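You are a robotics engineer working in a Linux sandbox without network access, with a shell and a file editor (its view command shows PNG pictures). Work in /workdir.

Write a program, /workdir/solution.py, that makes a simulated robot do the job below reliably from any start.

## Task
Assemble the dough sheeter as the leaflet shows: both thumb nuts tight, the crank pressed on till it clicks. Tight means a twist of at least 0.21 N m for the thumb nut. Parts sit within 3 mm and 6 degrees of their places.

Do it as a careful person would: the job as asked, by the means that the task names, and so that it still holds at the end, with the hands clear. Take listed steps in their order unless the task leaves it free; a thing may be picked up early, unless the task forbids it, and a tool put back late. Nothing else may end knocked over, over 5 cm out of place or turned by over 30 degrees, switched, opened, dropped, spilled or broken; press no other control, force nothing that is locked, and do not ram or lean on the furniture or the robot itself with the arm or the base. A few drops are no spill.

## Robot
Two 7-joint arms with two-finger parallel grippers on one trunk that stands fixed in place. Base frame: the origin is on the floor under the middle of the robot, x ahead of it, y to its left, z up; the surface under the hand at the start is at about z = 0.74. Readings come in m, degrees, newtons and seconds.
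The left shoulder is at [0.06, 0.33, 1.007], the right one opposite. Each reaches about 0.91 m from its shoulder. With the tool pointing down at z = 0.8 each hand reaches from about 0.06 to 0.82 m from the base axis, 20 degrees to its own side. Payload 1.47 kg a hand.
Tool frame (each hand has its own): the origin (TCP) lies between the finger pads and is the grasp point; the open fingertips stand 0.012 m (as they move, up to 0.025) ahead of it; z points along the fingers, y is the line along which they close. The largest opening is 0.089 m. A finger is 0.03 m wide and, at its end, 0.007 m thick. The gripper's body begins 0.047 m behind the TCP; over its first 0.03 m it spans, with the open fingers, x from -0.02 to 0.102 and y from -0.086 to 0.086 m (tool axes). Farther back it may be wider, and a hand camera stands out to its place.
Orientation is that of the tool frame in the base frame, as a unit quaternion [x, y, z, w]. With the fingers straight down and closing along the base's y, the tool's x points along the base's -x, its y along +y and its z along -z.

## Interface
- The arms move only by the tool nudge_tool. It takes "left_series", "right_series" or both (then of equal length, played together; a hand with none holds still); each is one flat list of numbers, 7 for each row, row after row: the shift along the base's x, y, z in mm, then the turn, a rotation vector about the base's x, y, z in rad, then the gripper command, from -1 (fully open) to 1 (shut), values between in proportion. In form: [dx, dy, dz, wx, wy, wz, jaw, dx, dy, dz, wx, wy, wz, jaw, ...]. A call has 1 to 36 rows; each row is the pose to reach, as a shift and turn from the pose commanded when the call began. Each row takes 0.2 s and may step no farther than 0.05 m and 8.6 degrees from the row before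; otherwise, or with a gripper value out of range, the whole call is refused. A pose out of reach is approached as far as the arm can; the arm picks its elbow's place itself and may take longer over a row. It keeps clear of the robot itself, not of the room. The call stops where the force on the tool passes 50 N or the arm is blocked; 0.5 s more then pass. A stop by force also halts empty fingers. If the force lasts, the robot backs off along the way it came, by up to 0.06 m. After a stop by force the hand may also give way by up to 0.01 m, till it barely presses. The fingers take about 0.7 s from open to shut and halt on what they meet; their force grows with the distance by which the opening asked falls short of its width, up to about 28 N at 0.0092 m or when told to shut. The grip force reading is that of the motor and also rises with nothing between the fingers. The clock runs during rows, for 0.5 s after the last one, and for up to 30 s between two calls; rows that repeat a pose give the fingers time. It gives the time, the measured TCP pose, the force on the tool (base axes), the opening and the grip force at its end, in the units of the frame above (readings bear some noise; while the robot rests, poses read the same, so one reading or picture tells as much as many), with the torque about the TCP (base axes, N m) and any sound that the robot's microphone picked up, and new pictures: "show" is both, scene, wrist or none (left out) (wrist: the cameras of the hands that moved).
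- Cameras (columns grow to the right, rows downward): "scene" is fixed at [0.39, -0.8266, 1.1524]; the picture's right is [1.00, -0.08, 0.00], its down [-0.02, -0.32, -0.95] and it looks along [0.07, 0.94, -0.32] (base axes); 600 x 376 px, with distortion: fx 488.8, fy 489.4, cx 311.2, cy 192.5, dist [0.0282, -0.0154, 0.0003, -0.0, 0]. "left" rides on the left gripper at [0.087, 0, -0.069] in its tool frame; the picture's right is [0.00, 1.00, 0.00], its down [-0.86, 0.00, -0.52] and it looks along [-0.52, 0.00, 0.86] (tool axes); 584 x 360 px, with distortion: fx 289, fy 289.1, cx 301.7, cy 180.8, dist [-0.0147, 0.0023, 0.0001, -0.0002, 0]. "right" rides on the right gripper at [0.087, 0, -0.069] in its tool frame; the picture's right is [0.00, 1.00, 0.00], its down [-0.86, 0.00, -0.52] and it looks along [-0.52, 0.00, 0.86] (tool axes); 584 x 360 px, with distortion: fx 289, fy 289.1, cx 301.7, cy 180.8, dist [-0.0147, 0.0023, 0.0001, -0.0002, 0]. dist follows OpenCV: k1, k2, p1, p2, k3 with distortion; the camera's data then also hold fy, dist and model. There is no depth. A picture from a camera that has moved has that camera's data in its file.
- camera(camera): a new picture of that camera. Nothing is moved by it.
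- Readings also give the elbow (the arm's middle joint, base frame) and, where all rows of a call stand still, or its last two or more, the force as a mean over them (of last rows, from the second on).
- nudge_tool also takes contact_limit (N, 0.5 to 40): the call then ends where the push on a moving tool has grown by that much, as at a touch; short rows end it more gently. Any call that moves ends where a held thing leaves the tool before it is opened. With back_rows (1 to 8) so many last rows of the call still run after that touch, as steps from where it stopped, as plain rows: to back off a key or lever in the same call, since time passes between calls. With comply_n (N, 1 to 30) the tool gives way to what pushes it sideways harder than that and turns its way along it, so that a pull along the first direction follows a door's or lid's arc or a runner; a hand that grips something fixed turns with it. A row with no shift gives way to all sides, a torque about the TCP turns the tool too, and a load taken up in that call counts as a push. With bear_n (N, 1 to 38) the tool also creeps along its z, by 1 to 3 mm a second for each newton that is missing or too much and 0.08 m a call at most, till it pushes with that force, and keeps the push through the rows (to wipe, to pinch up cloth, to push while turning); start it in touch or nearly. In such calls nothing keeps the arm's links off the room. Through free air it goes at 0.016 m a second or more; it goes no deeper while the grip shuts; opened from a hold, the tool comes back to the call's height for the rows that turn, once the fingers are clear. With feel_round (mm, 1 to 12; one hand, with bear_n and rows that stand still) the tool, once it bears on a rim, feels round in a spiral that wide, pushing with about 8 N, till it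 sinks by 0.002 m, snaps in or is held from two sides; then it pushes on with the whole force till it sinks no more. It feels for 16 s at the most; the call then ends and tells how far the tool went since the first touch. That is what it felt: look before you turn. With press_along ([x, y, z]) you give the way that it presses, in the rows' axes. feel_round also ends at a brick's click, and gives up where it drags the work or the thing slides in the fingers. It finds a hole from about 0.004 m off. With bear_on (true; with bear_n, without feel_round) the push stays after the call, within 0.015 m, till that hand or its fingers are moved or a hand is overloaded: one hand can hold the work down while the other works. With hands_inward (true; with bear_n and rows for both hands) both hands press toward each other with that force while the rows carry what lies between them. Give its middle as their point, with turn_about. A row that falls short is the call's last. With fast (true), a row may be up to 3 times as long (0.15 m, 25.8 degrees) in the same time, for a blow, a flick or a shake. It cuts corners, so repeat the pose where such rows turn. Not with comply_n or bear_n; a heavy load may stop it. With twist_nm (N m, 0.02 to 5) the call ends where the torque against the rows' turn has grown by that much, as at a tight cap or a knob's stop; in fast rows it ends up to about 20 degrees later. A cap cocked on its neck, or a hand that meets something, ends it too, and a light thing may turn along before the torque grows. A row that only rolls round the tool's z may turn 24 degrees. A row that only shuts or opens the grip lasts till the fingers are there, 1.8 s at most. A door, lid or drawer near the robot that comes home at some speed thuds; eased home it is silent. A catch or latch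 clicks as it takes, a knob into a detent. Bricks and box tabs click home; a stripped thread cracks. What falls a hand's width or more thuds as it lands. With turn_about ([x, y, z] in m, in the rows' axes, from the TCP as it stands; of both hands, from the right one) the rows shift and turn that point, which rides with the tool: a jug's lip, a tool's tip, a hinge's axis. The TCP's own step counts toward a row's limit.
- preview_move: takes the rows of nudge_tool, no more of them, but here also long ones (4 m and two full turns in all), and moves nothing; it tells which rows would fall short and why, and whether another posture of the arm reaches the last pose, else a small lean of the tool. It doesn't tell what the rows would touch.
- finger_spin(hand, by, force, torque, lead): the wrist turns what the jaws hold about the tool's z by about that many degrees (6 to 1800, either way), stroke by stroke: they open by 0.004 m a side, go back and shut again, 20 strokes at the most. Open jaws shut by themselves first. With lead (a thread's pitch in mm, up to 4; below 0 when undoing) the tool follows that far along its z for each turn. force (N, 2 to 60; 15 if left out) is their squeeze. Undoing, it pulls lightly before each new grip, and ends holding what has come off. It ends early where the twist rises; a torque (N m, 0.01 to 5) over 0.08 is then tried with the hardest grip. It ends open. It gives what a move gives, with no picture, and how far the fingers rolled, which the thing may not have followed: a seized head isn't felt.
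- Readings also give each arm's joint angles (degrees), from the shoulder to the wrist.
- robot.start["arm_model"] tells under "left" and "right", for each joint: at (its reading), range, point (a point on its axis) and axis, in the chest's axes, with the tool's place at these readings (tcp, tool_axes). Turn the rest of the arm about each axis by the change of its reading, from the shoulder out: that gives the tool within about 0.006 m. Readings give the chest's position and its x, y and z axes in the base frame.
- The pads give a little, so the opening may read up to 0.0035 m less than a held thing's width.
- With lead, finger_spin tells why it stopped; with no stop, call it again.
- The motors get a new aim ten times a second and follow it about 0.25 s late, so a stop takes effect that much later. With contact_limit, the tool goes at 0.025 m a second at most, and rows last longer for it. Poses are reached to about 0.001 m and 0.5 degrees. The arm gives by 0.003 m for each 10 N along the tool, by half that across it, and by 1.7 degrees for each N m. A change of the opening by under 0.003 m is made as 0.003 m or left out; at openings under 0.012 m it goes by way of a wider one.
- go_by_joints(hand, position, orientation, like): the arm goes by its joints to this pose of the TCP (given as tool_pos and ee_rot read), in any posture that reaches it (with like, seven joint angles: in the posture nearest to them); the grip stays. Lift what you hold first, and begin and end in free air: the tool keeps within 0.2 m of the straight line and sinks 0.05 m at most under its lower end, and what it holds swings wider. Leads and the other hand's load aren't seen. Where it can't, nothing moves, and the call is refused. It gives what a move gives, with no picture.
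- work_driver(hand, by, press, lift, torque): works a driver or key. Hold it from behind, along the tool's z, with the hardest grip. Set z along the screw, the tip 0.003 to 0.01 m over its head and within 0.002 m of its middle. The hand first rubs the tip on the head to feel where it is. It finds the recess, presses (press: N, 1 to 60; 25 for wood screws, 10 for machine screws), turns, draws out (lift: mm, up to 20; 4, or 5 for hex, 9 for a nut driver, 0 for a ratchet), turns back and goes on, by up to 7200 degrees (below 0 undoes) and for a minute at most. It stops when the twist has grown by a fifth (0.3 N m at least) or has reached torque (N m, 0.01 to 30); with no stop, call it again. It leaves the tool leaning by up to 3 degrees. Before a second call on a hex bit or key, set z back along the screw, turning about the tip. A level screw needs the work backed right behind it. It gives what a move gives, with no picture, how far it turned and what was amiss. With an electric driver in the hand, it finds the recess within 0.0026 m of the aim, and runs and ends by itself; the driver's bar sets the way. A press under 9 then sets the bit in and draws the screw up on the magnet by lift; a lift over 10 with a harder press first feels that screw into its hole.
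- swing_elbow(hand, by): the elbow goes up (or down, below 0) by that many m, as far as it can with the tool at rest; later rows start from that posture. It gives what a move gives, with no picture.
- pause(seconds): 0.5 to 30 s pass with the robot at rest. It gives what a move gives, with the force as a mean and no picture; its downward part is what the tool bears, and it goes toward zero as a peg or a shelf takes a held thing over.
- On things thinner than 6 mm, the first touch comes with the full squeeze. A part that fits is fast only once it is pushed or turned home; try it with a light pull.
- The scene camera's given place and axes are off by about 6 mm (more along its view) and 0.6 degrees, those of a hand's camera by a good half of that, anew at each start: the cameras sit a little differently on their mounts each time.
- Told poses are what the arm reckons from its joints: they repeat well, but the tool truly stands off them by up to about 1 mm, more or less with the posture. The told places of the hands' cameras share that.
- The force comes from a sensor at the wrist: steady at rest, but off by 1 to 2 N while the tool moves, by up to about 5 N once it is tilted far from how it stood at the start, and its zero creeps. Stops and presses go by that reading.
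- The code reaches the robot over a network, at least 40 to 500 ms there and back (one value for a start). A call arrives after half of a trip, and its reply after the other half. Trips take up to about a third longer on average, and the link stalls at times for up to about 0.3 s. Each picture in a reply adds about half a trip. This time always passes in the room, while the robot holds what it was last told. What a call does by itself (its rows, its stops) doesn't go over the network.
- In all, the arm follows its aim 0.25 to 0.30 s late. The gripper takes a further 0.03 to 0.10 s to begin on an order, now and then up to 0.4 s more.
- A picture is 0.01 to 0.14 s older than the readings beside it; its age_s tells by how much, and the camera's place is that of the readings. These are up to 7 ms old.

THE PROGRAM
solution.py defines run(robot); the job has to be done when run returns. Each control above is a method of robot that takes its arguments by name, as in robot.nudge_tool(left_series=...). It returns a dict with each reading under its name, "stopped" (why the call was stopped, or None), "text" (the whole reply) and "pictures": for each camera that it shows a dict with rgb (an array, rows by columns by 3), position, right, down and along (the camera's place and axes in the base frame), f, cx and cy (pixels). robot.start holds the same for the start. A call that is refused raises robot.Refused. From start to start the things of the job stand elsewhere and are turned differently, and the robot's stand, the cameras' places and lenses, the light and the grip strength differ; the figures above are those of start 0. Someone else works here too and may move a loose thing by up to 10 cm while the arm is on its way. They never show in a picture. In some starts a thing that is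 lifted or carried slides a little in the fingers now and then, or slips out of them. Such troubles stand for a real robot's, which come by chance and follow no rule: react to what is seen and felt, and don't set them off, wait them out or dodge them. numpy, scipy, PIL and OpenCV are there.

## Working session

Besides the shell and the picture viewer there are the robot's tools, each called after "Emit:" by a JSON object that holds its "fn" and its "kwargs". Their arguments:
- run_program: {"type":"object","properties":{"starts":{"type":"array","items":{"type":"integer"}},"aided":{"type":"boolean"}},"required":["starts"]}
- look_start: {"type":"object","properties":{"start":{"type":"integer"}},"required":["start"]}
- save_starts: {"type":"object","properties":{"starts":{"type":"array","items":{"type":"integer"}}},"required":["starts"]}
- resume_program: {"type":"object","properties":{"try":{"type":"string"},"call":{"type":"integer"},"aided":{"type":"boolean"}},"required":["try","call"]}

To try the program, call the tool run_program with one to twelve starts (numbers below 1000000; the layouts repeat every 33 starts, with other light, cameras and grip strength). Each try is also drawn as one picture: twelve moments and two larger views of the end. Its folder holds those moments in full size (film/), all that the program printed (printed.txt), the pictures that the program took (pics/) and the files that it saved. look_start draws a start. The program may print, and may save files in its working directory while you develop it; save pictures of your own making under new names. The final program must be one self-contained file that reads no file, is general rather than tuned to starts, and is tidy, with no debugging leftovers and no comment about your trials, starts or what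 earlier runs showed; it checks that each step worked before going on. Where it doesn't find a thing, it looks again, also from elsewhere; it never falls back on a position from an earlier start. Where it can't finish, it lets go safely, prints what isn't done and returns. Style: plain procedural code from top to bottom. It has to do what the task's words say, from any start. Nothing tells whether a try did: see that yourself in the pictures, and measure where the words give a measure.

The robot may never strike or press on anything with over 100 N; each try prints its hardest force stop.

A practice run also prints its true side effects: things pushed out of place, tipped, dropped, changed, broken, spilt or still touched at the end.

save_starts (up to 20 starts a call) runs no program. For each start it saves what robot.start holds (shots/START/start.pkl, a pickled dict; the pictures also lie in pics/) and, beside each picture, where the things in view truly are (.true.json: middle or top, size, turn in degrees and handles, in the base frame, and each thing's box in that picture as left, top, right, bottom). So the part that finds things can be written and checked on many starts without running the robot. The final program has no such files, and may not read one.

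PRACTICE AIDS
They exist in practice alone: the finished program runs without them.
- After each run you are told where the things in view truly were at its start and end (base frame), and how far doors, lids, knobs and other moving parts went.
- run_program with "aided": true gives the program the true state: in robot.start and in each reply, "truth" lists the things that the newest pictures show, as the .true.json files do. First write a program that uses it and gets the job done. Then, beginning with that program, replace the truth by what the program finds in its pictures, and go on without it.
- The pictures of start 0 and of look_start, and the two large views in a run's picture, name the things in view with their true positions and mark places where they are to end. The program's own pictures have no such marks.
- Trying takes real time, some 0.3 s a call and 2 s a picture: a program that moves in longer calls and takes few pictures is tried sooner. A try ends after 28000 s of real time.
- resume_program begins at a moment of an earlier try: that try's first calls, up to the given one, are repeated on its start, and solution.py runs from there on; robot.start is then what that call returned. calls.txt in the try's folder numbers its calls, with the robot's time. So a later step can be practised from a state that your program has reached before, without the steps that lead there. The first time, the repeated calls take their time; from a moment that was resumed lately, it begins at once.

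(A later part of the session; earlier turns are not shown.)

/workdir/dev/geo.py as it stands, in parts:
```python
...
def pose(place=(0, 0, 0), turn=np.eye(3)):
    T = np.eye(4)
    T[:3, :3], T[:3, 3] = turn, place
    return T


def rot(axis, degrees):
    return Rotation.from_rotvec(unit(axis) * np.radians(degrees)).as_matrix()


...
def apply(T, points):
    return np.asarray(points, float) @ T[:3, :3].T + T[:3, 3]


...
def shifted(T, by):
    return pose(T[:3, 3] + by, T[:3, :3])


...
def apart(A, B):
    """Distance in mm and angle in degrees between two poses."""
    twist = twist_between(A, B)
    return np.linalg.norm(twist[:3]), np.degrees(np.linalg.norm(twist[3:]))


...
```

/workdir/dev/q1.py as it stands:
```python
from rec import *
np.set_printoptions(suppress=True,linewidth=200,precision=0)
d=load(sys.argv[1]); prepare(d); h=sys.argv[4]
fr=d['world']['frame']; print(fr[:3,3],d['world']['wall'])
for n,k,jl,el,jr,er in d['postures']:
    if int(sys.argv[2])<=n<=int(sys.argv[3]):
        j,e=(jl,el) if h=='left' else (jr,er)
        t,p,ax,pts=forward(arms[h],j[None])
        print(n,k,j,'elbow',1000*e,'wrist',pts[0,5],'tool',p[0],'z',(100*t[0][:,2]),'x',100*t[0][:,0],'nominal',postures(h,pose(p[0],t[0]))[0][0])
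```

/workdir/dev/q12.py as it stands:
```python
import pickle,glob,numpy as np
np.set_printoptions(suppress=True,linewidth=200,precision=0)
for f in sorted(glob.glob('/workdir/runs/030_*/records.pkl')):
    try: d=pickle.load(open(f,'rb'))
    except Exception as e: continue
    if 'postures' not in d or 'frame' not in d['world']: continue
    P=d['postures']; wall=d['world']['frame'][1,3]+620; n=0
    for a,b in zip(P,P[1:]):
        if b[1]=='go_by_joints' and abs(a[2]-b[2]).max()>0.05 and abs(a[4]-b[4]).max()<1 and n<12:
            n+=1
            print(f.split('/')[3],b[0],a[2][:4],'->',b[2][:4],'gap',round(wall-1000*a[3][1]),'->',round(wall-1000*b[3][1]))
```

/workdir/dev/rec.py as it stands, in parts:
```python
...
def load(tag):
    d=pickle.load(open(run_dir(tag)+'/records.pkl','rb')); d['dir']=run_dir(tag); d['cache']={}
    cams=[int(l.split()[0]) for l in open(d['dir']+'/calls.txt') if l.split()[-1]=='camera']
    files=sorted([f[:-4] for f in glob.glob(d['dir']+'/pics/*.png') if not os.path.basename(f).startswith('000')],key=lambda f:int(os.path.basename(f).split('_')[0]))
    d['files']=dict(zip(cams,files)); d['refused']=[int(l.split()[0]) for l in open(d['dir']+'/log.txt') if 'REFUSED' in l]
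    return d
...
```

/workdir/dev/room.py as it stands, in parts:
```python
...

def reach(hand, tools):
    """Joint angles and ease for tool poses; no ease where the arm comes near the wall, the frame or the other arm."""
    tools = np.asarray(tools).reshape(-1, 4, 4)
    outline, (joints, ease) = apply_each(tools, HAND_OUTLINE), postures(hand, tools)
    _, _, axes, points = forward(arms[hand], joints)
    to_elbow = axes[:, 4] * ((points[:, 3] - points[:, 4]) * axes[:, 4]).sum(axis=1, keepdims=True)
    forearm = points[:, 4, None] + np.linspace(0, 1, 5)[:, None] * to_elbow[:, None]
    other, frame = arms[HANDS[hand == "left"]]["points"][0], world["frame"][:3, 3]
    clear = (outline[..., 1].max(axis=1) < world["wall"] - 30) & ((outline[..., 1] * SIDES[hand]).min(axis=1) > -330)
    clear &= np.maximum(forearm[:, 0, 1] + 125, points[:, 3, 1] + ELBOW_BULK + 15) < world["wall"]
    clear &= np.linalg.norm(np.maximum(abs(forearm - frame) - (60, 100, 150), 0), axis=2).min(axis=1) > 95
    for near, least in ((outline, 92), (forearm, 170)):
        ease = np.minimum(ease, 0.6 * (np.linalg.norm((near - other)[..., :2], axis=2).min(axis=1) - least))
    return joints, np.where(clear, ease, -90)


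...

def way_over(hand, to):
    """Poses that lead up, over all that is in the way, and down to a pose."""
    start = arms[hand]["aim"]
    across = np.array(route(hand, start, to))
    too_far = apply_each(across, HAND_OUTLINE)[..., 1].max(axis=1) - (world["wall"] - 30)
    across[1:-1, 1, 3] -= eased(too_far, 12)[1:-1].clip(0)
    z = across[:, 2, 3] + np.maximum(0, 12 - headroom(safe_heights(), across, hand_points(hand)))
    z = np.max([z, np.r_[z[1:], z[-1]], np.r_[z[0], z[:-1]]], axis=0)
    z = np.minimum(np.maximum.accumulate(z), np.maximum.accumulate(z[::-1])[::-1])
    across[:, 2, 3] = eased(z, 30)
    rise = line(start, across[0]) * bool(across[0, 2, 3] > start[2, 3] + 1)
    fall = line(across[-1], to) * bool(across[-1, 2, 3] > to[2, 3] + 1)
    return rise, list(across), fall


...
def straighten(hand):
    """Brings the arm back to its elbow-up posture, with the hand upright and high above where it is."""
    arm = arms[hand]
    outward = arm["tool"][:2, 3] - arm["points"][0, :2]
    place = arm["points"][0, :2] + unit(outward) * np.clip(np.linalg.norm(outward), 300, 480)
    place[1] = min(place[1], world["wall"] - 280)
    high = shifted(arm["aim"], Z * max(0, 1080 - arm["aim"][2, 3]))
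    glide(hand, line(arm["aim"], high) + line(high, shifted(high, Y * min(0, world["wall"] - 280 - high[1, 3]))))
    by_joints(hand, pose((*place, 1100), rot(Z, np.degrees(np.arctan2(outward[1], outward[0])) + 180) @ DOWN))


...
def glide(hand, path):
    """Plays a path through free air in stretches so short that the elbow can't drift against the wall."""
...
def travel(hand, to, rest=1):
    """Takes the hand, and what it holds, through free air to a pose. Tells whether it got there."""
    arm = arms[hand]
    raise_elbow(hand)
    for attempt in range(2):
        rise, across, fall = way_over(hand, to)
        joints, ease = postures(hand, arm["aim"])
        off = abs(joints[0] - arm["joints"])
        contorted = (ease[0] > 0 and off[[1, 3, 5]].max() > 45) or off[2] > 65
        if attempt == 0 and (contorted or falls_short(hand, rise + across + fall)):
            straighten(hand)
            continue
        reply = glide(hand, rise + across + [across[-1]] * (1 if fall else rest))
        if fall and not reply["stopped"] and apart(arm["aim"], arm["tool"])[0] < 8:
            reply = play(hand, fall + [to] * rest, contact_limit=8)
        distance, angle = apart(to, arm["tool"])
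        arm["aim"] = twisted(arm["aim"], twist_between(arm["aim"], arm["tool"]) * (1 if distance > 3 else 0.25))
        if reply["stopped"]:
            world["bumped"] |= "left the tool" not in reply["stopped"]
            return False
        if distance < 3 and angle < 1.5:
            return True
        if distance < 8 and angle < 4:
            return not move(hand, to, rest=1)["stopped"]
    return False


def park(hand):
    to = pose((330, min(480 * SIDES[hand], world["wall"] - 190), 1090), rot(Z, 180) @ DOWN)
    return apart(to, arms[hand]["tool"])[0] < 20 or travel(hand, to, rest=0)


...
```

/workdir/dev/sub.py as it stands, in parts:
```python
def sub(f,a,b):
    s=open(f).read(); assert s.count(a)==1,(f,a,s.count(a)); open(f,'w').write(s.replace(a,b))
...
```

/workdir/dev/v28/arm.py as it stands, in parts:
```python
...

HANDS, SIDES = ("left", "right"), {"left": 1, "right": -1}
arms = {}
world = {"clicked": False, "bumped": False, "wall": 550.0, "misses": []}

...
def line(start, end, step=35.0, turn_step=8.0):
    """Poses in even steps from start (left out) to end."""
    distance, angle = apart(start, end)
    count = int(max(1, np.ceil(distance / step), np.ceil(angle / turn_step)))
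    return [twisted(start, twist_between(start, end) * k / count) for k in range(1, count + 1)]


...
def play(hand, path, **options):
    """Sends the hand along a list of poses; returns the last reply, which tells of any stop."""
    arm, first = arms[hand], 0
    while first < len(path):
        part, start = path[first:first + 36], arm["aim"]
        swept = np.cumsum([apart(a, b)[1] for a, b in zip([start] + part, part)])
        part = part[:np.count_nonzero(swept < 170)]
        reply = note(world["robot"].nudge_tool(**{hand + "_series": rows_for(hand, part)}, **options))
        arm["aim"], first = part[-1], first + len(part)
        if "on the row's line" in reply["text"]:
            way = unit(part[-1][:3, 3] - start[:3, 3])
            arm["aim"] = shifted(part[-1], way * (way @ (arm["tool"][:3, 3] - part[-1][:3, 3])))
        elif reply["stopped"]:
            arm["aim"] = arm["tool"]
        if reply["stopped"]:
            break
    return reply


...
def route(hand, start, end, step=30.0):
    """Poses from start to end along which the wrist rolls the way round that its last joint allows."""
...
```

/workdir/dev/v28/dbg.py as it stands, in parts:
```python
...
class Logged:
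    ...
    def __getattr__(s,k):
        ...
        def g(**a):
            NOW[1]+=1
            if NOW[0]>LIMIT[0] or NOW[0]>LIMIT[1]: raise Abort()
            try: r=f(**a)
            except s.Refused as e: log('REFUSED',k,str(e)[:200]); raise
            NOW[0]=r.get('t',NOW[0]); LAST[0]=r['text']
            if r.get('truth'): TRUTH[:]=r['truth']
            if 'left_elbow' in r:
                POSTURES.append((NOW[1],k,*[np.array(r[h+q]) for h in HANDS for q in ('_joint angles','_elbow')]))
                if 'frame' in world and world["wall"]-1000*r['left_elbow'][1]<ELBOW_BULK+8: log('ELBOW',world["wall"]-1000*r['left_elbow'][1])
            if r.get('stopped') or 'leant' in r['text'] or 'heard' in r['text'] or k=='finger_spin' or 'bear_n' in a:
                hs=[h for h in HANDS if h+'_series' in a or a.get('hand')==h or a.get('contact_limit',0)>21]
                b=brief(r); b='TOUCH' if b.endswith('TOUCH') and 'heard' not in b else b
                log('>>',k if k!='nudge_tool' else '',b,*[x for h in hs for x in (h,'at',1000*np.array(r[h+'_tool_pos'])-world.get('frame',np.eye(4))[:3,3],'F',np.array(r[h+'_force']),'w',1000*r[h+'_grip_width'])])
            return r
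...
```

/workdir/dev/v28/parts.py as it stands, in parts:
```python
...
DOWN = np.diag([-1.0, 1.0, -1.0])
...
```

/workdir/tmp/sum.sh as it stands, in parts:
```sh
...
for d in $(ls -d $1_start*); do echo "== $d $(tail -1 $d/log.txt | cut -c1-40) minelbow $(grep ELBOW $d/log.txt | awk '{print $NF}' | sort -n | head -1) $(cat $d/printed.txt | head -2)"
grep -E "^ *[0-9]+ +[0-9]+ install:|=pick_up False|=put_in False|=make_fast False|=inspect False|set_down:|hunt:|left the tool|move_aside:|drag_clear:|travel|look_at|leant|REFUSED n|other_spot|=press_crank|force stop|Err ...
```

```bash
cd /workdir/dev; sed -i 's/02\[3-9\]_/030_/; s/n<4/n<12/' q12.py; python3 q12.py | awk '{ $1=substr($1,10); print }' | head -60
```

```text
400 7 [ 51. -22. -25. 110.] -> [ -1. -20. 16. 110.] gap 155 -> 235
400 82 [ 32. -24. -18. 129.] -> [-10. -23. 16. 130.] gap 167 -> 246
400 147 [ 27. -31. -13. 124.] -> [-11. -31. 14. 124.] gap 161 -> 252
400 530 [ 40. -22. -21. 118.] -> [ -8. -21. 17. 117.] gap 164 -> 244
400 641 [ 18. -38. -11. 121.] -> [-22. -38. 12. 120.] gap 168 -> 282
400 824 [-124. -38. 149. 48.] -> [ 7. 1. 34. 94.] gap 383 -> 255
401 10 [ 48. -21. -10. 107.] -> [ 13. -21. 16. 107.] gap 173 -> 221
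401 58 [ 22. -33. -4. 126.] -> [ -3. -34. 13. 125.] gap 172 -> 237
401 409 [ 45. -25. -34. 145.] -> [ -6. -22. 15. 145.] gap 140 -> 239
401 669 [ 25. -32. -10. 119.] -> [-12. -33. 14. 119.] gap 164 -> 256
405 96 [ 28. -33. 0. 129.] -> [ 8. -35. 14. 129.] gap 165 -> 214
405 155 [ 34. -34. -0. 152.] -> [ 16. -35. 15. 152.] gap 153 -> 198
405 291 [-31. 24. 42. 109.] -> [ 23. 20. -19. 107.] gap 170 -> 261
414 8 [ 62. -27. -23. 112.] -> [ 11. -25. 14. 112.] gap 134 -> 219
414 84 [ 22. -37. -20. 139.] -> [-21. -35. 12. 138.] gap 154 -> 275
414 150 [ 34. -34. -17. 156.] -> [ 3. -33. 14. 157.] gap 141 -> 228
414 236 [ 19. -40. -6. 128.] -> [-10. -41. 12. 127.] gap 167 -> 259
414 278 [ 21. -33. -23. 153.] -> [-21. -31. 17. 153.] gap 158 -> 275
414 523 [ 5. 0. 9. 98.] -> [ 5. 0. 8. 95.] gap 234 -> 233
414 596 [ 18. -39. -12. 121.] -> [-21. -39. 11. 121.] gap 167 -> 281
419 97 [ 21. -39. -0. 128.] -> [ 1. -40. 12. 128.] gap 169 -> 228
419 115 [ 24. -37. 2. 132.] -> [ 9. -38. 12. 132.] gap 167 -> 209
419 289 [ 19. -42. -6. 135.] -> [ -9. -43. 12. 135.] gap 163 -> 257
419 371 [ 28. -28. -16. 122.] -> [-14. -28. 15. 122.] gap 164 -> 255
419 447 [ 42. -27. -10. 143.] -> [ 12. -28. 16. 142.] gap 154 -> 215
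419 529 [ 27. -31. -5. 124.] -> [ 1. -32. 14. 124.] gap 167 -> 230
419 700 [ 18. -44. -4. 132.] -> [ -7. -45. 12. 132.] gap 166 -> 252
419 750 [ 26. -31. -8. 120.] -> [ -6. -32. 13. 119.] gap 166 -> 244
423 7 [ 51. -24. -26. 114.] -> [ -1. -22. 15. 114.] gap 145 -> 235
423 190 [ 16. -37. -11. 124.] -> [-22. -37. 13. 124.] gap 173 -> 284
423 283 [ 22. -37. -3. 132.] -> [ -1. -38. 13. 132.] gap 167 -> 233
423 325 [ 12. -40. -26. 158.] -> [-30. -37. 14. 158.] gap 165 -> 300
423 360 [-70. 14. 142. 123.] -> [ 12. -29. 15. 121.] gap 201 -> 213
423 706 [ 17. -40. -5. 129.] -> [-12. -42. 13. 128.] gap 171 -> 264
423 739 [-14. -30. 45. 116.] -> [ 23. -20. 18. 114.] gap 283 -> 215
423 791 [ 23. -43. 5. 153.] -> [ 14. -44. 13. 153.] gap 161 -> 191
```

```bash
cd /workdir/dev; export OMP_NUM_THREADS=1 OPENBLAS_NUM_THREADS=1; python3 q1.py 30_423 786 816 right | cut -c1-200; sed -n 786,816p ../runs/030_start423/calls.txt | cut -c1-100 | tr '\n' ';'; python3 - <<'E'
import pickle,numpy as np
d=pickle.load(open('/workdir/runs/030_start423/records.pkl','rb')); print(d['model']['right']['range'], d['model']['right']['point'][0], d['model']['left']['point'][0])
E
```

```text
[425. -70. 753.] 550.4246370257607
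788 nudge_tool [ -5. -35. -17. 126. -10.  87. -19.] elbow [ -67. -334. 1276.] wrist [ 257. -456. 1336.] tool [ 330. -480. 1090.] z [   0.   -0. -100.] x [100.   0.   0.] nominal [-29. -33.   0. 127.  
789 nudge_tool [ -5. -35. -17. 126. -10.  87. -19.] elbow [ -67. -334. 1276.] wrist [ 257. -456. 1336.] tool [ 330. -480. 1090.] z [   0.   -0. -100.] x [100.   0.   0.] nominal [-29. -33.   0. 127.  
790 nudge_tool [ -5. -35. -17. 126. -10.  87. -19.] elbow [ -67. -334. 1276.] wrist [ 257. -456. 1336.] tool [ 330. -480. 1090.] z [   0.   -0. -100.] x [100.   0.   0.] nominal [-29. -33.   0. 127.  
791 go_by_joints [ -5. -35. -17. 126. -10.  87. -19.] elbow [ -67. -334. 1276.] wrist [ 257. -456. 1336.] tool [ 330. -480. 1090.] z [   0.   -0. -100.] x [100.   0.   0.] nominal [-29. -33.   0. 127.
792 nudge_tool [ -5. -35. -17. 126. -10.  87. -19.] elbow [ -67. -334. 1276.] wrist [ 257. -456. 1336.] tool [ 330. -480. 1090.] z [   0.   -0. -100.] x [100.   0.   0.] nominal [-29. -33.   0. 127.  
793 nudge_tool [ -5. -35. -17. 126. -10.  87. -19.] elbow [ -67. -334. 1276.] wrist [ 257. -456. 1336.] tool [ 330. -480. 1090.] z [   0.   -0. -100.] x [100.   0.   0.] nominal [-29. -33.   0. 127.  
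794 nudge_tool [ -5. -35. -17. 126. -10.  87. -19.] elbow [ -67. -334. 1276.] wrist [ 257. -456. 1336.] tool [ 330. -480. 1090.] z [   0.   -0. -100.] x [100.   0.   0.] nominal [-29. -33.   0. 127.  
795 nudge_tool [ -5. -35. -17. 126. -10.  87. -19.] elbow [ -67. -334. 1276.] wrist [ 257. -456. 1336.] tool [ 330. -480. 1090.] z [   0.   -0. -100.] x [100.   0.   0.] nominal [-29. -33.   0. 127.  
797 nudge_tool [-72. -48. 129.  86.  40.  65. 115.] elbow [  24.  -89. 1178.] wrist [ 206.  197. 1090.] tool [256. 255. 844.] z [   0.    0. -100.] x [ 41. -91.  -0.] nominal [ 71.  35.   0.  88.  -0.
798 nudge_tool [-72. -50. 129.  87.  41.  64. 114.] elbow [  23.  -84. 1171.] wrist [ 206.  198. 1070.] tool [257. 255. 824.] z [   0.   -0. -100.] x [ 41. -91.   0.] nominal [ 71.  37.   0.  89.  -0.
800 nudge_tool [-72. -51. 130.  87.  42.  62. 114.] elbow [  23.  -81. 1166.] wrist [ 206.  198. 1058.] tool [257. 254. 812.] z [  -0.    0. -100.] x [ 41. -91.  -0.] nominal [ 71.  38.   0.  89.   0.
801 nudge_tool [-73. -54. 131.  88.  44.  60. 112.] elbow [  22.  -73. 1153.] wrist [ 204.  199. 1027.] tool [256. 255. 780.] z [   0.    0. -100.] x [ 41. -91.   0.] nominal [ 71.  41.   0.  90.  -0.
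802 nudge_tool [-73. -54. 131.  88.  44.  60. 112.] elbow [  22.  -73. 1153.] wrist [ 204.  199. 1027.] tool [256. 255. 780.] z [   0.    0. -100.] x [ 42. -91.   0.] nominal [ 71.  41.   0.  90.  -0.
803 nudge_tool [-72. -52. 130.  87.  44.  61. 113.] elbow [  21.  -77. 1158.] wrist [ 204.  199. 1041.] tool [256. 255. 794.] z [   0.    0. -100.] x [ 42. -91.   0.] nominal [ 71.  40.   0.  90.  -0.
804 nudge_tool [-82. -56. 132.  79.  44.  64. 109.] elbow [  65.  -64. 1140.] wrist [ 270.  203. 1041.] tool [325. 255. 794.] z [  -0.    0. -100.] x [ 42. -91.  -0.] nominal [ 66.  45.   0.  81.   0.
805 swing_elbow [-108.  -45.  171.   81.    8.   55.  126.] elbow [ 142. -100. 1177.] wrist [ 289.  189. 1041.] tool [327. 255. 794.] z [   0.    0. -100.] x [ 42. -91.   0.] nominal [ 66.  45.   0.  
806 nudge_tool [-101.  -42.  160.   78.   15.   62.  123.] elbow [ 121. -104. 1191.] wrist [ 286.  191. 1096.] tool [327. 255. 849.] z [   0.   -0. -100.] x [ 41. -91.   0.] nominal [ 66.  41.   0.  7
807 nudge_tool [-101.  -42.  161.   78.   15.   62.  123.] elbow [ 121. -104. 1191.] wrist [ 285.  191. 1096.] tool [326. 255. 849.] z [   0.   -0. -100.] x [ 42. -91.   0.] nominal [ 66.  41.   0.  7
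809 nudge_tool [-93. -26. 148. 110.  19.  48.  84.] elbow [  98. -162. 1250.] wrist [ 297.   73. 1080.] tool [353. 130. 835.] z [   1.    2. -100.] x [ 77. -63.  -0.] nominal [ 58.  23.   0. 110.   0.
811 nudge_tool [-90. -16. 141.  83.  10.  84.  90.] elbow [  93. -211. 1278.] wrist [ 302.   67. 1325.] tool [ 353.  130. 1080.] z [   1.    2. -100.] x [ 77. -63.  -1.] nominal [57. 13.  0. 83.  0. 8
813 nudge_tool [-94.   5. 144. 112.  -9.  74.  12.] elbow [  92. -317. 1303.] wrist [ 317.  -49. 1274.] tool [ 378.  -10. 1025.] z [  6.  -9. -99.] x [76. 64. -1.] nominal [ 48.  -4.   0. 112.  -6.  7
814 nudge_tool [-92.  24. 133. 131. -31.  72. -65.] elbow [  95. -417. 1289.] wrist [ 331. -166. 1225.] tool [ 402. -151.  977.] z [ 11. -19. -98.] x [-49.  85. -22.] nominal [ 35. -16.   0. 132. -14.
815 nudge_tool [-93.  22. 133. 133. -31.  69. -65.] elbow [  94. -410. 1292.] wrist [ 332. -166. 1208.] tool [ 403. -151.  960.] z [ 11. -19. -98.] x [-48.  85. -22.] nominal [ 34. -15.   0. 134. -14.
786 1669.4 s nudge_tool;787 1670.8 s nudge_tool;788 1672.2 s nudge_tool;789 1673.4 s go_by_joints;790 1674.7 s nudge_tool;791 1676.1 s nudge_tool;792 1677.8 s nudge_tool;793 1679.7 s nudge_tool;794 1680.2 s preview_move;795 1687.4 s nudge_tool;796 1689.5 s nudge_tool;797 1689.9 s camera;798 1691.6 s nudge_tool;799 1694.1 s nudge_tool;800 1695.6 s nudge_tool;801 1697.1 s nudge_tool;802 1701.3 s nudge_tool;803 1703.2 s swing_elbow;804 1704.6 s nudge_tool;805 1705.8 s nudge_tool;806 1708.6 s nudge_tool;807 1709.0 s camera;808 1712.3 s nudge_tool;809 1716.1 s nudge_tool;810 1719.5 s nudge_tool;811 1721.5 s nudge_tool;812 1721.9 s camera;813 1725.2 s nudge_tool;814 1725.5 s camera;815 1727.8 s nudge_tool;816 1729.8 s nudge_tool;[[-175.0, 175.0], [-116.0, 118.0], [-175.0, 175.0], [-3.0, 181.0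], [-175.0, 175.0], [-95.0, 178.0], [-175.0, 175.0]] [0.06, -0.33, 0.0] [0.06, 0.33, 0.0]
```

```bash
cd /workdir; grep -rhi "short" runs/*/printed.txt runs/*/log.txt 2>/dev/null | grep -v falls_short | cut -c1-420 | sort | uniq | head -8; grep -rh "commanded pose" runs/*/printed.txt | sed 's/.*\(.\{120\}commanded pose.\{0,80\}\).*/\1/' | sed 's/[0-9]//g' | sort | uniq -c | sort -rn | head -8; grep -h falls_short runs/030*/log.txt | cut -c1-420 | head -3
```

```text
left [190. 300. 770.] [  0.   0. -10.] [ 9. -3.  0.] [ 13. -84.   0. 199.   0.  66.  -7.] 9 left hand would fall short: row 8, 9 (row 8: joint 2, 4 at its end (1 is at the shoulder); short by 0.038 m and 0.0 degrees; another posture of the arm reaches the last pose)
left [190. 300. 770.] [  0.   0. -10.] [-10.   0.   0.] [  13.  -84.    0.  199.    0.   66. -167.] 13 left hand would fall short: row 8, 9, 10, 11, 12, 13 (row 8: the arm would meet the robot's body; short by 0.035 m and 0.0 degrees; no clear posture reaches the last pose from here; it does with the tool turned by [0.0, 30.0, 0.0] degrees about the base axes)
left [190. 300. 770.] [  0.   0. -10.] [-3. -9.  0.] [ 13. -85.   0. 199.   0.  66. -97.] 10 left hand would fall short: row 5, 6, 7, 8, 9, 10 (row 5: the arm would meet the robot's body; short by 0.029 m and 0.0 degrees; no clear posture reaches the last pose from here; it does with the tool turned by [10.0, 28.0, 0.0] degrees about the base axes)
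left [190. 300. 770.] [  0.   0. -10.] [3. 9. 0.] [ 13. -84.   0. 199.   0.  65.  83.] 10 left hand would fall short: row 5, 6, 7, 8, 9, 10 (row 5: the arm would meet the robot's body; short by 0.035 m and 0.0 degrees; no clear posture reaches the last pose from here)
left [190. 300. 770.] [  3.   0. -10.] [ 9. -3.  2.] [ 21. -89.   0. 207.  -6.  52.   4.] 9 left hand would fall short: row 4, 5, 6, 7, 8, 9 (row 4: the arm would meet the robot's body; short by 0.019 m and 0.0 degrees; no clear posture reaches the last pose from here; it does with the tool turned by [-6.0, 14.0, -2.0] degrees about the base axes)
left [200. 200. 770.] [  3.   0. -10.] [ 9. -3.  2.] [ 47. -44.   0. 193. -28.  24.  52.] 9 left hand would fall short: row 8, 9 (row 8: joint 2, 4 at its end (1 is at the shoulder); short by 0.03 m and 0.0 degrees; another posture of the arm reaches the last pose)
left [208. 261. 770.] [  0.   0. -10.] [ 9. -3.  0.] [ 25. -48.   0. 191.   0.  37.   5.] 9 left hand would fall short: row 9 (row 9: joint 2, 4 at its end (1 is at the shoulder); short by 0.029 m and 0.0 degrees; another posture of the arm reaches the last pose)
left [208. 261. 770.] [  0.   0. -10.] [-10.   0.   0.] [  25.  -48.    0.  191.    0.   37. -155.] 13 left hand would fall short: row 11, 12, 13 (row 11: the arm would meet the robot's body; short by 0.006 m and 0.0 degrees; another posture of the arm reaches the last pose)
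      1 stopped in row  (left hand): the arm was blocked (forearm on something outside); the commanded pose is now the measured one
 520  832   falls_short left [5.1 10.2 8.8 123.9 -3.6 46.3 106.0] <93.5 254.9 61.5|-151 41 63> left hand would fall short: row 22 (row 22: the arm is stretched; short by 0.002 m and 4.0 degrees; another posture of the arm reaches the last pose)
```

```bash
cd /workdir; cat > solution.py <<'E'
def run(robot):
    def go(rows):
        r = robot.nudge_tool(right_series=[v for row in rows for v in (*row, 0, 0, 0, -1)])
        print(r["stopped"], r["right_tool_pos"], [l for l in r["text"].split("\n") if not l.startswith(("left", "right_", "chest"))])
    go([(0, 0, 40 * k) for k in range(1, 18)])
    go([(0, 0, 0)])
    go([(0, 0, -40), (0, 0, -80)])
    go([(0, 0, -40 * k) for k in range(1, 8)])
    go([(-35 * k, -25 * k, 0) for k in range(1, 13)])
    go([(0, 0, 0)])
    go([(40, 0, 0), (80, 0, 0)])
E
```

```text
(no output)
```

Emit:
{"fn": "run_program", "kwargs": {"starts": [0], "aided": true}}

```text
start 0: the program ran to its end; ended at 11 s after 7 calls; force stops 0; side effects: none; picture: runs/031_start0/film.png
truly, at the start (base frame, m): bottom bearing middle [0.298, 0.392, 0.761], turned -162.0 degrees; bottom bearing middle [0.295, 0.235, 0.761], turned 139.0 degrees; middle bearing middle [0.28, 0.297, 0.772], turned -145.0 degrees; middle bearing middle [0.229, 0.395, 0.76], turned 164.0 degrees; top bearing middle [0.376, 0.273, 0.765], turned -20.0 degrees; top bearing middle [0.447, 0.526, 0.751], turned 122.0 degrees; white roller middle [0.444, 0.36, 0.779], turned 0.0 degrees; steel roller middle [0.514, 0.349, 0.779], turned 0.0 degrees; feed plate middle [0.425, -0.26, 0.772], turned -90.0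 degrees; feed plate middle [0.32, -0.26, 0.772], turned -90.0 degrees; top bridge middle [0.518, -0.22, 0.77], turned -90.0 degrees; flour duster middle [0.267, 0.01, 0.78], turned -123.0 degrees; thumb nut middle [0.452, -0.083, 0.76], turned -100.0 degrees; thumb nut middle [0.233, 0.106, 0.751], turned 110.0 degrees; crank handle middle [0.303, -0.105, 0.763], turned 0.0 degrees; sheeter frame middle [0.425, 0.08, 0.825], turned -90.0 degrees
truly, at the end (base frame, m): bottom bearing middle [0.298, 0.392, 0.761], turned -162.0 degrees; bottom bearing middle [0.295, 0.235, 0.761], turned 139.0 degrees; middle bearing middle [0.28, 0.297, 0.772], turned -145.0 degrees; middle bearing middle [0.229, 0.395, 0.76], turned 164.0 degrees; top bearing middle [0.376, 0.273, 0.765], turned -20.0 degrees; top bearing middle [0.447, 0.526, 0.751], turned 122.0 degrees; white roller middle [0.444, 0.36, 0.779], turned 0.0 degrees; steel roller middle [0.514, 0.349, 0.779], turned 0.0 degrees; feed plate middle [0.425, -0.26, 0.772], turned -90.0 degrees; feed plate middle [0.32, -0.26, 0.772], turned -90.0 degrees; top bridge middle [0.518, -0.22, 0.77], turned -90.0 degrees; flour duster middle [0.267, 0.01, 0.78], turned -123.0 degrees; thumb nut middle [0.452, -0.083, 0.76], turned -100.0 degrees; thumb nut middle [0.233, 0.104, 0.751], turned 111.0 degrees; crank handle middle [0.302, -0.105, 0.763], turned 0.0 degrees; sheeter frame middle [0.42, 0.076, 0.825], turned -93.0 degrees
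None [0.4617, -0.024, 1.2472] ['t: 1.8', 'right hand out of reach, approached as far as the arm can: row 4 (row 4: the arm is stretched; short by 0.011 m and 0.0 degrees)', "right joints allow a turn about the tool's z of: [320.0, -30.0]"]
None [0.4615, -0.0244, 1.247] ['t: 2.6', "right joints allow a turn about the tool's z of: [320.0, -30.0]"]
None [0.4612, -0.0244, 1.1674] ['t: 4.2', "right joints allow a turn about the tool's z of: [320.0, -30.0]"]
None [0.4615, -0.0245, 0.8877] ['t: 6.2', "right joints allow a turn about the tool's z of: [320.0, -40.0]"]
None [0.1554, -0.2428, 0.8863] ['t: 9.4', "right hand out of reach, approached as far as the arm can: row 9 (row 9: the arm would meet the robot's body; short by 0.011 m and 0.0 degrees)", "right joints allow a turn about the tool's z of: [10.0, 0.0]"]
None [0.1552, -0.2427, 0.8872] ['t: 10.2', "right joints allow a turn about the tool's z of: [10.0, 0.0]"]
None [0.2361, -0.2438, 0.8875] ['t: 11.2', "right joints allow a turn about the tool's z of: [330.0, -80.0]"]
```

```bash
cd /workdir/dev; python3 - <<'E'
from sub import *
sub('arm.py','''HANDS, SIDES = ("left", "right"), {"left": 1, "right": -1}
''','''HANDS, SIDES = ("left", "right"), {"left": 1, "right": -1}
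OUT_OF_REACH = "out of reach"
''')
sub('arm.py','''        if "on the row's line" in reply["text"]:
''','''        if OUT_OF_REACH in reply["text"] and not reply["stopped"]:
            reply = reply | {"stopped": OUT_OF_REACH}
        if "on the row's line" in reply["text"]:
''')
sub('room.py','''def reach(hand, tools):''','''def parking(hand):
    """Where a hand waits while the other one works."""
    return pose((330, min(480 * SIDES[hand], world["wall"] - 190), 1090), rot(Z, 180) @ DOWN)


def reach(hand, tools):''')
sub('room.py','''    other, frame = arms[HANDS[hand == "left"]]["points"][0], world["frame"][:3, 3]
''','''    other, frame = HANDS[hand == "left"], world["frame"][:3, 3]
    column, parked = arms[other]["points"][0], apply(parking(other), 27 * X)
''')
sub('room.py','''    for near, least in ((outline, 92), (forearm, 170)):
        ease = np.minimum(ease, 0.6 * (np.linalg.norm((near - other)[..., :2], axis=2).min(axis=1) - least))
''','''    for near, centre, least in ((outline, column, 92), (forearm, column, 170), (outline, parked, 110)):
        ease = np.minimum(ease, 0.6 * (np.linalg.norm((near - centre)[..., :2], axis=2).min(axis=1) - least))
''')
sub('room.py','''def way_over(hand, to):
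    """Poses that lead up, over all that is in the way, and down to a pose."""
    start = arms[hand]["aim"]
    across = np.array(route(hand, start, to))
''','''def way_over(hand, path):
    """A path from the hand's pose, raised over all that is in the way: the poses that lead up, across and down."""
    start, across, to = path[0], np.array(path), path[-1]
''')
sub('room.py','''    high = shifted(arm["aim"], Z * max(0, 1080 - arm["aim"][2, 3]))
    glide(hand, line(arm["aim"], high) + line(high, shifted(high, Y * min(0, world["wall"] - 280 - high[1, 3]))))
''','''    glide(hand, line(arm["aim"], shifted(arm["aim"], Z * max(0, 1080 - arm["aim"][2, 3]))))
    glide(hand, sum(way_over(hand, [arm["aim"]] + line(arm["aim"], pose((*place, 1080), arm["aim"][:3, :3]))), []))
''')
sub('room.py','way_over(hand, to)\n','way_over(hand, route(hand, arm["aim"], to))\n')
sub('room.py','''        if reply["stopped"]:
            world["bumped"]''','''        if reply["stopped"] not in (None, OUT_OF_REACH):
            world["bumped"]''')
sub('room.py','''    to = pose((330, min(480 * SIDES[hand], world["wall"] - 190), 1090), rot(Z, 180) @ DOWN)
    return apart(to, arms[hand]["tool"])[0] < 20 or travel(hand, to, rest=0)
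''','''    return apart(parking(hand), arms[hand]["tool"])[0] < 20 or travel(hand, parking(hand), rest=0)
''')
sub('dbg.py',"if r.get('stopped') or 'leant' in r['text']","if r.get('stopped') or 'out of reach' in r['text'] or 'leant' in r['text']")
E
sed -i "s/|other_spot|=press_crank/|other_spot|out of reach|=press_crank/; s/(\$0~\/leant\/?\"LEANT\":\"SLIP\")/(\$0~\/leant\/?\"LEANT\":(\$0~\/out of reach\/?\"SHORT\":\"SLIP\"))/; s/False|SLIP|LEANT/False|SLIP|SHORT|LEANT/" ../tmp/sum.sh; cat ../tmp/sum.sh | tail -1; ./mk.sh dbg; grep -n "def straighten" -A12 room.py; grep -n "def travel" -A28 room.py
```

```text
grep -E "^ *[0-9]+ +[0-9]+ install:|=pick_up False|=put_in False|=make_fast False|=inspect False|set_down:|hunt:|left the tool|move_aside:|drag_clear:|travel|look_at|leant|REFUSED n|other_spot|out of reach|=press_crank|force stop|Error" $d/log.txt | awk '{w=$3; if (w=="install:") printf "\n  %s %s:",$4,$5; else printf " %s:%s",$1,(w==">>"? ($0~/leant/?"LEANT":($0~/out of reach/?"SHORT":"SLIP")) : w ($4=="False"||$4=="True"?$4:""))} END {print ""}' | grep -E "False|SLIP|SHORT|LEANT|hunt|drag|travel|look_at|REFUSED|other_spot|Error" | cut -c1-${2:-260}; done
2339 /workdir/solution.py
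165:def straighten(hand):
166-    """Brings the arm back to its elbow-up posture, with the hand upright and high above where it is."""
167-    arm = arms[hand]
168-    outward = arm["tool"][:2, 3] - arm["points"][0, :2]
169-    place = arm["points"][0, :2] + unit(outward) * np.clip(np.linalg.norm(outward), 300, 480)
170-    place[1] = min(place[1], world["wall"] - 280)
171-    glide(hand, line(arm["aim"], shifted(arm["aim"], Z * max(0, 1080 - arm["aim"][2, 3]))))
172-    glide(hand, sum(way_over(hand, [arm["aim"]] + line(arm["aim"], pose((*place, 1080), arm["aim"][:3, :3]))), []))
173-    by_joints(hand, pose((*place, 1100), rot(Z, np.degrees(np.arctan2(outward[1], outward[0])) + 180) @ DOWN))
174-
175-
176-def raise_elbow(hand):
177-    """Swings the elbow back over the line from shoulder to wrist, where it has drifted to one side."""
216:def travel(hand, to, rest=1):
217-    """Takes the hand, and what it holds, through free air to a pose. Tells whether it got there."""
218-    arm = arms[hand]
219-    raise_elbow(hand)
220-    for attempt in range(2):
221-        rise, across, fall = way_over(hand, route(hand, arm["aim"], to))
222-        joints, ease = postures(hand, arm["aim"])
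223-        off = abs(joints[0] - arm["joints"])
224-        contorted = (ease[0] > 0 and off[[1, 3, 5]].max() > 45) or off[2] > 65
225-        if attempt == 0 and (contorted or falls_short(hand, rise + across + fall)):
226-            straighten(hand)
227-            continue
228-        reply = glide(hand, rise + across + [across[-1]] * (1 if fall else rest))
229-        if fall and not reply["stopped"] and apart(arm["aim"], arm["tool"])[0] < 8:
230-            reply = play(hand, fall + [to] * rest, contact_limit=8)
231-        distance, angle = apart(to, arm["tool"])
232-        arm["aim"] = twisted(arm["aim"], twist_between(arm["aim"], arm["tool"]) * (1 if distance > 3 else 0.25))
233-        if reply["stopped"] not in (None, OUT_OF_REACH):
234-            world["bumped"] |= "left the tool" not in reply["stopped"]
235-            return False
236-        if distance < 3 and angle < 1.5:
237-            return True
238-        if distance < 8 and angle < 4:
239-            return not move(hand, to, rest=1)["stopped"]
240-    return False
241-
242-
243-def park(hand):
244-    return apart(parking(hand), arms[hand]["tool"])[0] < 20 or travel(hand, parking(hand), rest=0)
```

Emit:
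{"fn": "run_program", "kwargs": {"starts": [423,424,425,426,427,428], "aided": true}}

```text
start 423: the program ran to its end; ended at 2110 s after 933 calls; force stops 0; side effects: none; picture: runs/032_start423/film.png
truly, at the start (base frame, m): bottom bearing middle [0.571, 0.271, 0.756], turned -115.0 degrees; bottom bearing middle [0.36, 0.363, 0.749], turned 93.0 degrees; middle bearing middle [0.202, 0.325, 0.757], turned -91.0 degrees; middle bearing middle [0.266, 0.12, 0.772], turned -51.0 degrees; top bearing middle [0.317, 0.337, 0.765], turned 139.0 degrees; top bearing middle [0.216, 0.04, 0.751], turned 73.0 degrees; white roller middle [0.444, 0.21, 0.779], turned 0.0 degrees; steel roller middle [0.514, 0.199, 0.779], turned 0.0 degrees; feed plate middle [0.425, -0.41, 0.772], turned -90.0 degrees; feed plate middle [0.29, -0.356, 0.77], turned 8.0 degrees; top bridge middle [0.518, -0.37, 0.77], turned -90.0 degrees; flour duster middle [0.461, -0.218, 0.78], turned -161.0 degrees; thumb nut middle [0.257, 0.255, 0.76], turned -76.0 degrees; thumb nut middle [0.309, 0.058, 0.76], turned -106.0 degrees; crank handle middle [0.303, -0.255, 0.763], turned 0.0 degrees; sheeter frame middle [0.425, -0.07, 0.825], turned -90.0 degrees
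truly, at the end (base frame, m): bottom bearing middle [0.425, -0.156, 0.801], turned -90.0 degrees; bottom bearing middle [0.425, 0.015, 0.801], turned -90.0 degrees; middle bearing middle [0.425, 0.015, 0.83], turned 90.0 degrees; middle bearing middle [0.425, -0.155, 0.83], turned -90.0 degrees; top bearing middle [0.425, 0.015, 0.863], turned 90.0 degrees; top bearing middle [0.425, -0.155, 0.863], turned 90.0 degrees; white roller middle [0.425, -0.071, 0.81], turned 0.0 degrees; steel roller middle [0.425, -0.08, 0.85], turned -180.0 degrees; feed plate middle [0.485, -0.07, 0.826], turned -90.0 degrees; feed plate middle [0.365, -0.07, 0.826], turned 90.0 degrees; top bridge middle [0.425, -0.07, 0.886], turned 90.0 degrees; flour duster middle [0.426, -0.07, 0.912], turned 22.0 degrees; thumb nut middle [0.404, -0.155, 0.892], turned 93.0 degrees; thumb nut middle [0.445, 0.015, 0.892], turned 90.0 degrees; crank handle middle [0.423, -0.21, 0.823], turned -178.0 degrees

start 424: the program ran to its end; ended at 1877 s after 908 calls; force stops 0; side effects: sheeter duster on the floor; picture: runs/032_start424/film.png
truly, at the start (base frame, m): bottom bearing middle [0.411, 0.208, 0.761], turned -171.0 degrees; bottom bearing middle [0.448, 0.126, 0.761], turned 131.0 degrees; middle bearing middle [0.591, 0.04, 0.772], turned -4.0 degrees; middle bearing middle [0.307, 0.255, 0.772], turned -114.0 degrees; top bearing middle [0.425, 0.299, 0.765], turned 95.0 degrees; top bearing middle [0.317, 0.391, 0.765], turned -1.0 degrees; white roller middle [0.494, 0.26, 0.779], turned 0.0 degrees; steel roller middle [0.564, 0.249, 0.779], turned 0.0 degrees; feed plate middle [0.475, -0.36, 0.772], turned -90.0 degrees; feed plate middle [0.343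, -0.455, 0.758], turned 18.0 degrees; top bridge middle [0.568, -0.32, 0.77], turned -90.0 degrees; flour duster middle [0.664, -0.099, 0.758], turned 88.0 degrees; thumb nut middle [0.284, -0.118, 0.751], turned -167.0 degrees; thumb nut middle [0.278, 0.155, 0.754], turned -91.0 degrees; crank handle middle [0.353, -0.205, 0.763], turned 0.0 degrees; sheeter frame middle [0.475, -0.02, 0.825], turned -90.0 degrees
truly, at the end (base frame, m): bottom bearing middle [0.475, 0.065, 0.801], turned -90.0 degrees; bottom bearing middle [0.475, -0.106, 0.801], turned 90.0 degrees; middle bearing middle [0.475, -0.106, 0.83], turned 90.0 degrees; middle bearing middle [0.475, 0.065, 0.83], turned -90.0 degrees; top bearing middle [0.475, -0.106, 0.863], turned 90.0 degrees; top bearing middle [0.475, 0.065, 0.863], turned -90.0 degrees; white roller middle [0.475, -0.021, 0.81], turned 0.0 degrees; steel roller middle [0.476, -0.03, 0.85], turned -180.0 degrees; feed plate middle [0.535, -0.02, 0.826], turned -90.0 degrees; feed plate middle [0.415, -0.02, 0.826], turned 91.0 degrees; top bridge middle [0.475, -0.02, 0.886], turned -90.0 degrees; thumb nut middle [0.496, 0.065, 0.892], turned -150.0 degrees; thumb nut middle [0.454, -0.105, 0.892], turned 136.0 degrees; crank handle middle [0.473, -0.16, 0.822], turned 180.0 degrees; sheeter frame middle [0.475, -0.02, 0.825], turned -90.0 degrees; sheeter board middle [0.45, -0.02, 0.76], turned -90.0 degrees
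aborted

start 425: the program ran to its end; ended at 741 s after 478 calls; force stops 0; side effects: sheeter spacer0 is still touched; picture: runs/032_start425/film.png
truly, at the start (base frame, m): bottom bearing middle [0.246, -0.044, 0.761], turned -29.0 degrees; middle bearing middle [0.217, 0.089, 0.757], turned -96.0 degrees; middle bearing middle [0.349, 0.443, 0.772], turned 135.0 degrees; top bearing middle [0.334, 0.178, 0.765], turned 155.0 degrees; white roller middle [0.444, 0.31, 0.779], turned 0.0 degrees; steel roller middle [0.514, 0.299, 0.779], turned 0.0 degrees; feed plate middle [0.425, -0.31, 0.772], turned -90.0 degrees; feed plate middle [0.278, -0.271, 0.77], turned 11.0 degrees; top bridge middle [0.518, -0.27, 0.77], turned -90.0 degrees; flour duster middle [0.574, 0.072, 0.768], turned 126.0 degrees; thumb nut middle [0.294, 0.247, 0.76], turned -16.0 degrees; thumb nut middle [0.457, -0.139, 0.76], turned -145.0 degrees; crank handle middle [0.303, -0.155, 0.763], turned 0.0 degrees; sheeter frame middle [0.425, 0.03, 0.825], turned -90.0 degrees; sheeter board middle [0.4, 0.03, 0.76], turned -90.0 degrees; leaflet middle [0.777, 0.03, 0.873], turned -100.0 degrees
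truly, at the end (base frame, m): bottom bearing middle [0.425, -0.055, 0.801], turned -90.0 degrees; bottom bearing middle [0.425, 0.115, 0.801], turned 90.0 degrees; middle bearing middle [0.424, -0.055, 0.906], turned -90.0 degrees; middle bearing middle [0.349, 0.443, 0.772], turned 135.0 degrees; top bearing middle [0.334, 0.178, 0.765], turned 155.0 degrees; top bearing middle [0.249, 0.47, 0.753], turned 110.0 degrees; white roller middle [0.425, 0.031, 0.81], turned 0.0 degrees; steel roller middle [0.514, 0.299, 0.779], turned 0.0 degrees; feed plate middle [0.425, -0.31, 0.772], turned -90.0 degrees; feed plate middle [0.278, -0.271, 0.77], turned 11.0 degrees; top bridge middle [0.518, -0.27, 0.77], turned -90.0 degrees; flour duster middle [0.574, 0.072, 0.768], turned 126.0 degrees; thumb nut middle [0.294, 0.247, 0.76], turned -16.0 degrees; thumb nut middle [0.457, -0.139, 0.76], turned -145.0 degrees; crank handle middle [0.302, -0.155, 0.763], turned 0.0 degrees; sheeter frame middle [0.425, 0.03, 0.825], turned -90.0 degrees
aborted

start 426: the program ran to its end; ended at 2027 s after 865 calls; force stops 0; side effects: none; picture: runs/032_start426/film.png
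truly, at the start (base frame, m): bottom bearing middle [0.507, 0.227, 0.761], turned -113.0 degrees; bottom bearing middle [0.45, 0.425, 0.751], turned -179.0 degrees; middle bearing middle [0.547, 0.389, 0.772], turned 71.0 degrees; middle bearing middle [0.397, 0.291, 0.772], turned 135.0 degrees; top bearing middle [0.379, 0.372, 0.759], turned -91.0 degrees; top bearing middle [0.472, 0.311, 0.765], turned 26.0 degrees; white roller middle [0.594, 0.26, 0.779], turned 0.0 degrees; steel roller middle [0.664, 0.249, 0.779], turned 0.0 degrees; feed plate middle [0.455, -0.423, 0.771], turned -78.0 degrees; feed plate middle [0.424, -0.302, 0.77], turned 174.0 degrees; top bridge middle [0.668, -0.32, 0.77], turned -90.0 degrees; flour duster middle [0.725, -0.102, 0.768], turned -150.0 degrees; thumb nut middle [0.432, 0.11, 0.76], turned 132.0 degrees; thumb nut middle [0.378, 0.171, 0.754], turned -90.0 degrees; crank handle middle [0.453, -0.205, 0.763], turned 0.0 degrees; sheeter frame middle [0.575, -0.02, 0.825], turned -90.0 degrees
truly, at the end (base frame, m): bottom bearing middle [0.575, -0.104, 0.801], turned -90.0 degrees; bottom bearing middle [0.575, 0.066, 0.801], turned -90.0 degrees; middle bearing middle [0.575, 0.066, 0.83], turned 90.0 degrees; middle bearing middle [0.576, -0.105, 0.83], turned -90.0 degrees; top bearing middle [0.576, -0.105, 0.863], turned -90.0 degrees; white roller middle [0.575, -0.019, 0.81], turned 0.0 degrees; steel roller middle [0.575, -0.029, 0.85], turned -180.0 degrees; feed plate middle [0.516, -0.019, 0.826], turned 91.0 degrees; feed plate middle [0.635, -0.02, 0.826], turned 90.0 degrees; top bridge middle [0.574, -0.02, 0.886], turned -90.0 degrees; flour duster middle [0.575, -0.02, 0.912], turned -21.0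 degrees; thumb nut middle [0.596, 0.066, 0.892], turned 167.0 degrees; thumb nut middle [0.555, -0.104, 0.892], turned -3.0 degrees; crank handle middle [0.573, -0.16, 0.822], turned -180.0 degrees

start 427: the program ran to its end; ended at 2024 s after 936 calls; force stops 0; side effects: none; picture: runs/032_start427/film.png
truly, at the start (base frame, m): bottom bearing middle [0.36, 0.306, 0.761], turned -167.0 degrees; bottom bearing middle [0.57, 0.212, 0.755], turned -136.0 degrees; middle bearing middle [0.581, 0.057, 0.751], turned -136.0 degrees; middle bearing middle [0.462, 0.18, 0.772], turned -77.0 degrees; top bearing middle [0.295, 0.136, 0.765], turned 124.0 degrees; top bearing middle [0.208, 0.259, 0.751], turned -129.0 degrees; white roller middle [0.444, 0.31, 0.779], turned 0.0 degrees; steel roller middle [0.514, 0.299, 0.779], turned 0.0 degrees; feed plate middle [0.425, -0.31, 0.772], turned -90.0 degrees; feed plate middle [0.308, -0.407, 0.765], turned -105.0 degrees; top bridge middle [0.518, -0.27, 0.77], turned -90.0 degrees; flour duster middle [0.368, 0.208, 0.78], turned 58.0 degrees; thumb nut middle [0.497, -0.136, 0.76], turned 178.0 degrees; thumb nut middle [0.552, -0.032, 0.76], turned 25.0 degrees; crank handle middle [0.303, -0.155, 0.763], turned 0.0 degrees; sheeter frame middle [0.425, 0.03, 0.825], turned -90.0 degrees
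truly, at the end (base frame, m): bottom bearing middle [0.425, 0.115, 0.801], turned 90.0 degrees; middle bearing middle [0.425, -0.055, 0.83], turned -90.0 degrees; middle bearing middle [0.425, 0.115, 0.83], turned -90.0 degrees; top bearing middle [0.425, -0.055, 0.863], turned 90.0 degrees; top bearing middle [0.425, 0.115, 0.863], turned 90.0 degrees; white roller middle [0.425, 0.029, 0.81], turned 0.0 degrees; steel roller middle [0.425, 0.02, 0.849], turned 180.0 degrees; feed plate middle [0.485, 0.03, 0.826], turned -90.0 degrees; feed plate middle [0.365, 0.03, 0.826], turned -90.0 degrees; top bridge middle [0.425, 0.03, 0.886], turned -90.0 degrees; flour duster middle [0.426, 0.03, 0.912], turned -141.0 degrees; thumb nut middle [0.445, 0.115, 0.892], turned -80.0 degrees; thumb nut middle [0.404, -0.055, 0.892], turned 121.0 degrees; crank handle middle [0.422, -0.11, 0.822], turned 178.0 degrees

start 428: the program ran to its end; ended at 1636 s after 685 calls; force stops 0; side effects: none; picture: runs/032_start428/film.png
truly, at the start (base frame, m): bottom bearing middle [0.475, 0.102, 0.761], turned -1.0 degrees; bottom bearing middle [0.471, 0.401, 0.761], turned 176.0 degrees; middle bearing middle [0.498, 0.297, 0.772], turned -95.0 degrees; middle bearing middle [0.532, 0.358, 0.772], turned 166.0 degrees; top bearing middle [0.405, 0.175, 0.751], turned -51.0 degrees; top bearing middle [0.532, 0.482, 0.751], turned -98.0 degrees; white roller middle [0.644, 0.31, 0.779], turned 0.0 degrees; steel roller middle [0.714, 0.299, 0.779], turned 0.0 degrees; feed plate middle [0.625, -0.31, 0.772], turned -90.0 degrees; feed plate middle [0.477, -0.408, 0.758], turned 144.0 degrees; top bridge middle [0.718, -0.27, 0.77], turned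 -90.0 degrees; flour duster middle [0.487, -0.053, 0.78], turned -115.0 degrees; thumb nut middle [0.52, 0.188, 0.76], turned 172.0 degrees; thumb nut middle [0.534, -0.268, 0.76], turned -101.0 degrees; crank handle middle [0.503, -0.155, 0.763], turned 0.0 degrees; sheeter frame middle [0.625, 0.03, 0.825], turned -90.0 degrees
truly, at the end (base frame, m): white roller middle [0.625, 0.029, 0.81], turned 0.0 degrees; steel roller middle [0.625, 0.02, 0.85], turned -180.0 degrees; feed plate middle [0.684, 0.031, 0.826], turned -90.0 degrees; feed plate middle [0.566, 0.031, 0.826], turned -90.0 degrees; top bridge middle [0.625, 0.031, 0.886], turned -90.0 degrees; flour duster middle [0.626, 0.032, 0.912], turned -129.0 degrees; thumb nut middle [0.646, 0.115, 0.892], turned 114.0 degrees; thumb nut middle [0.605, -0.055, 0.892], turned -26.0 degrees; crank handle middle [0.623, -0.11, 0.822], turned -180.0 degrees
```

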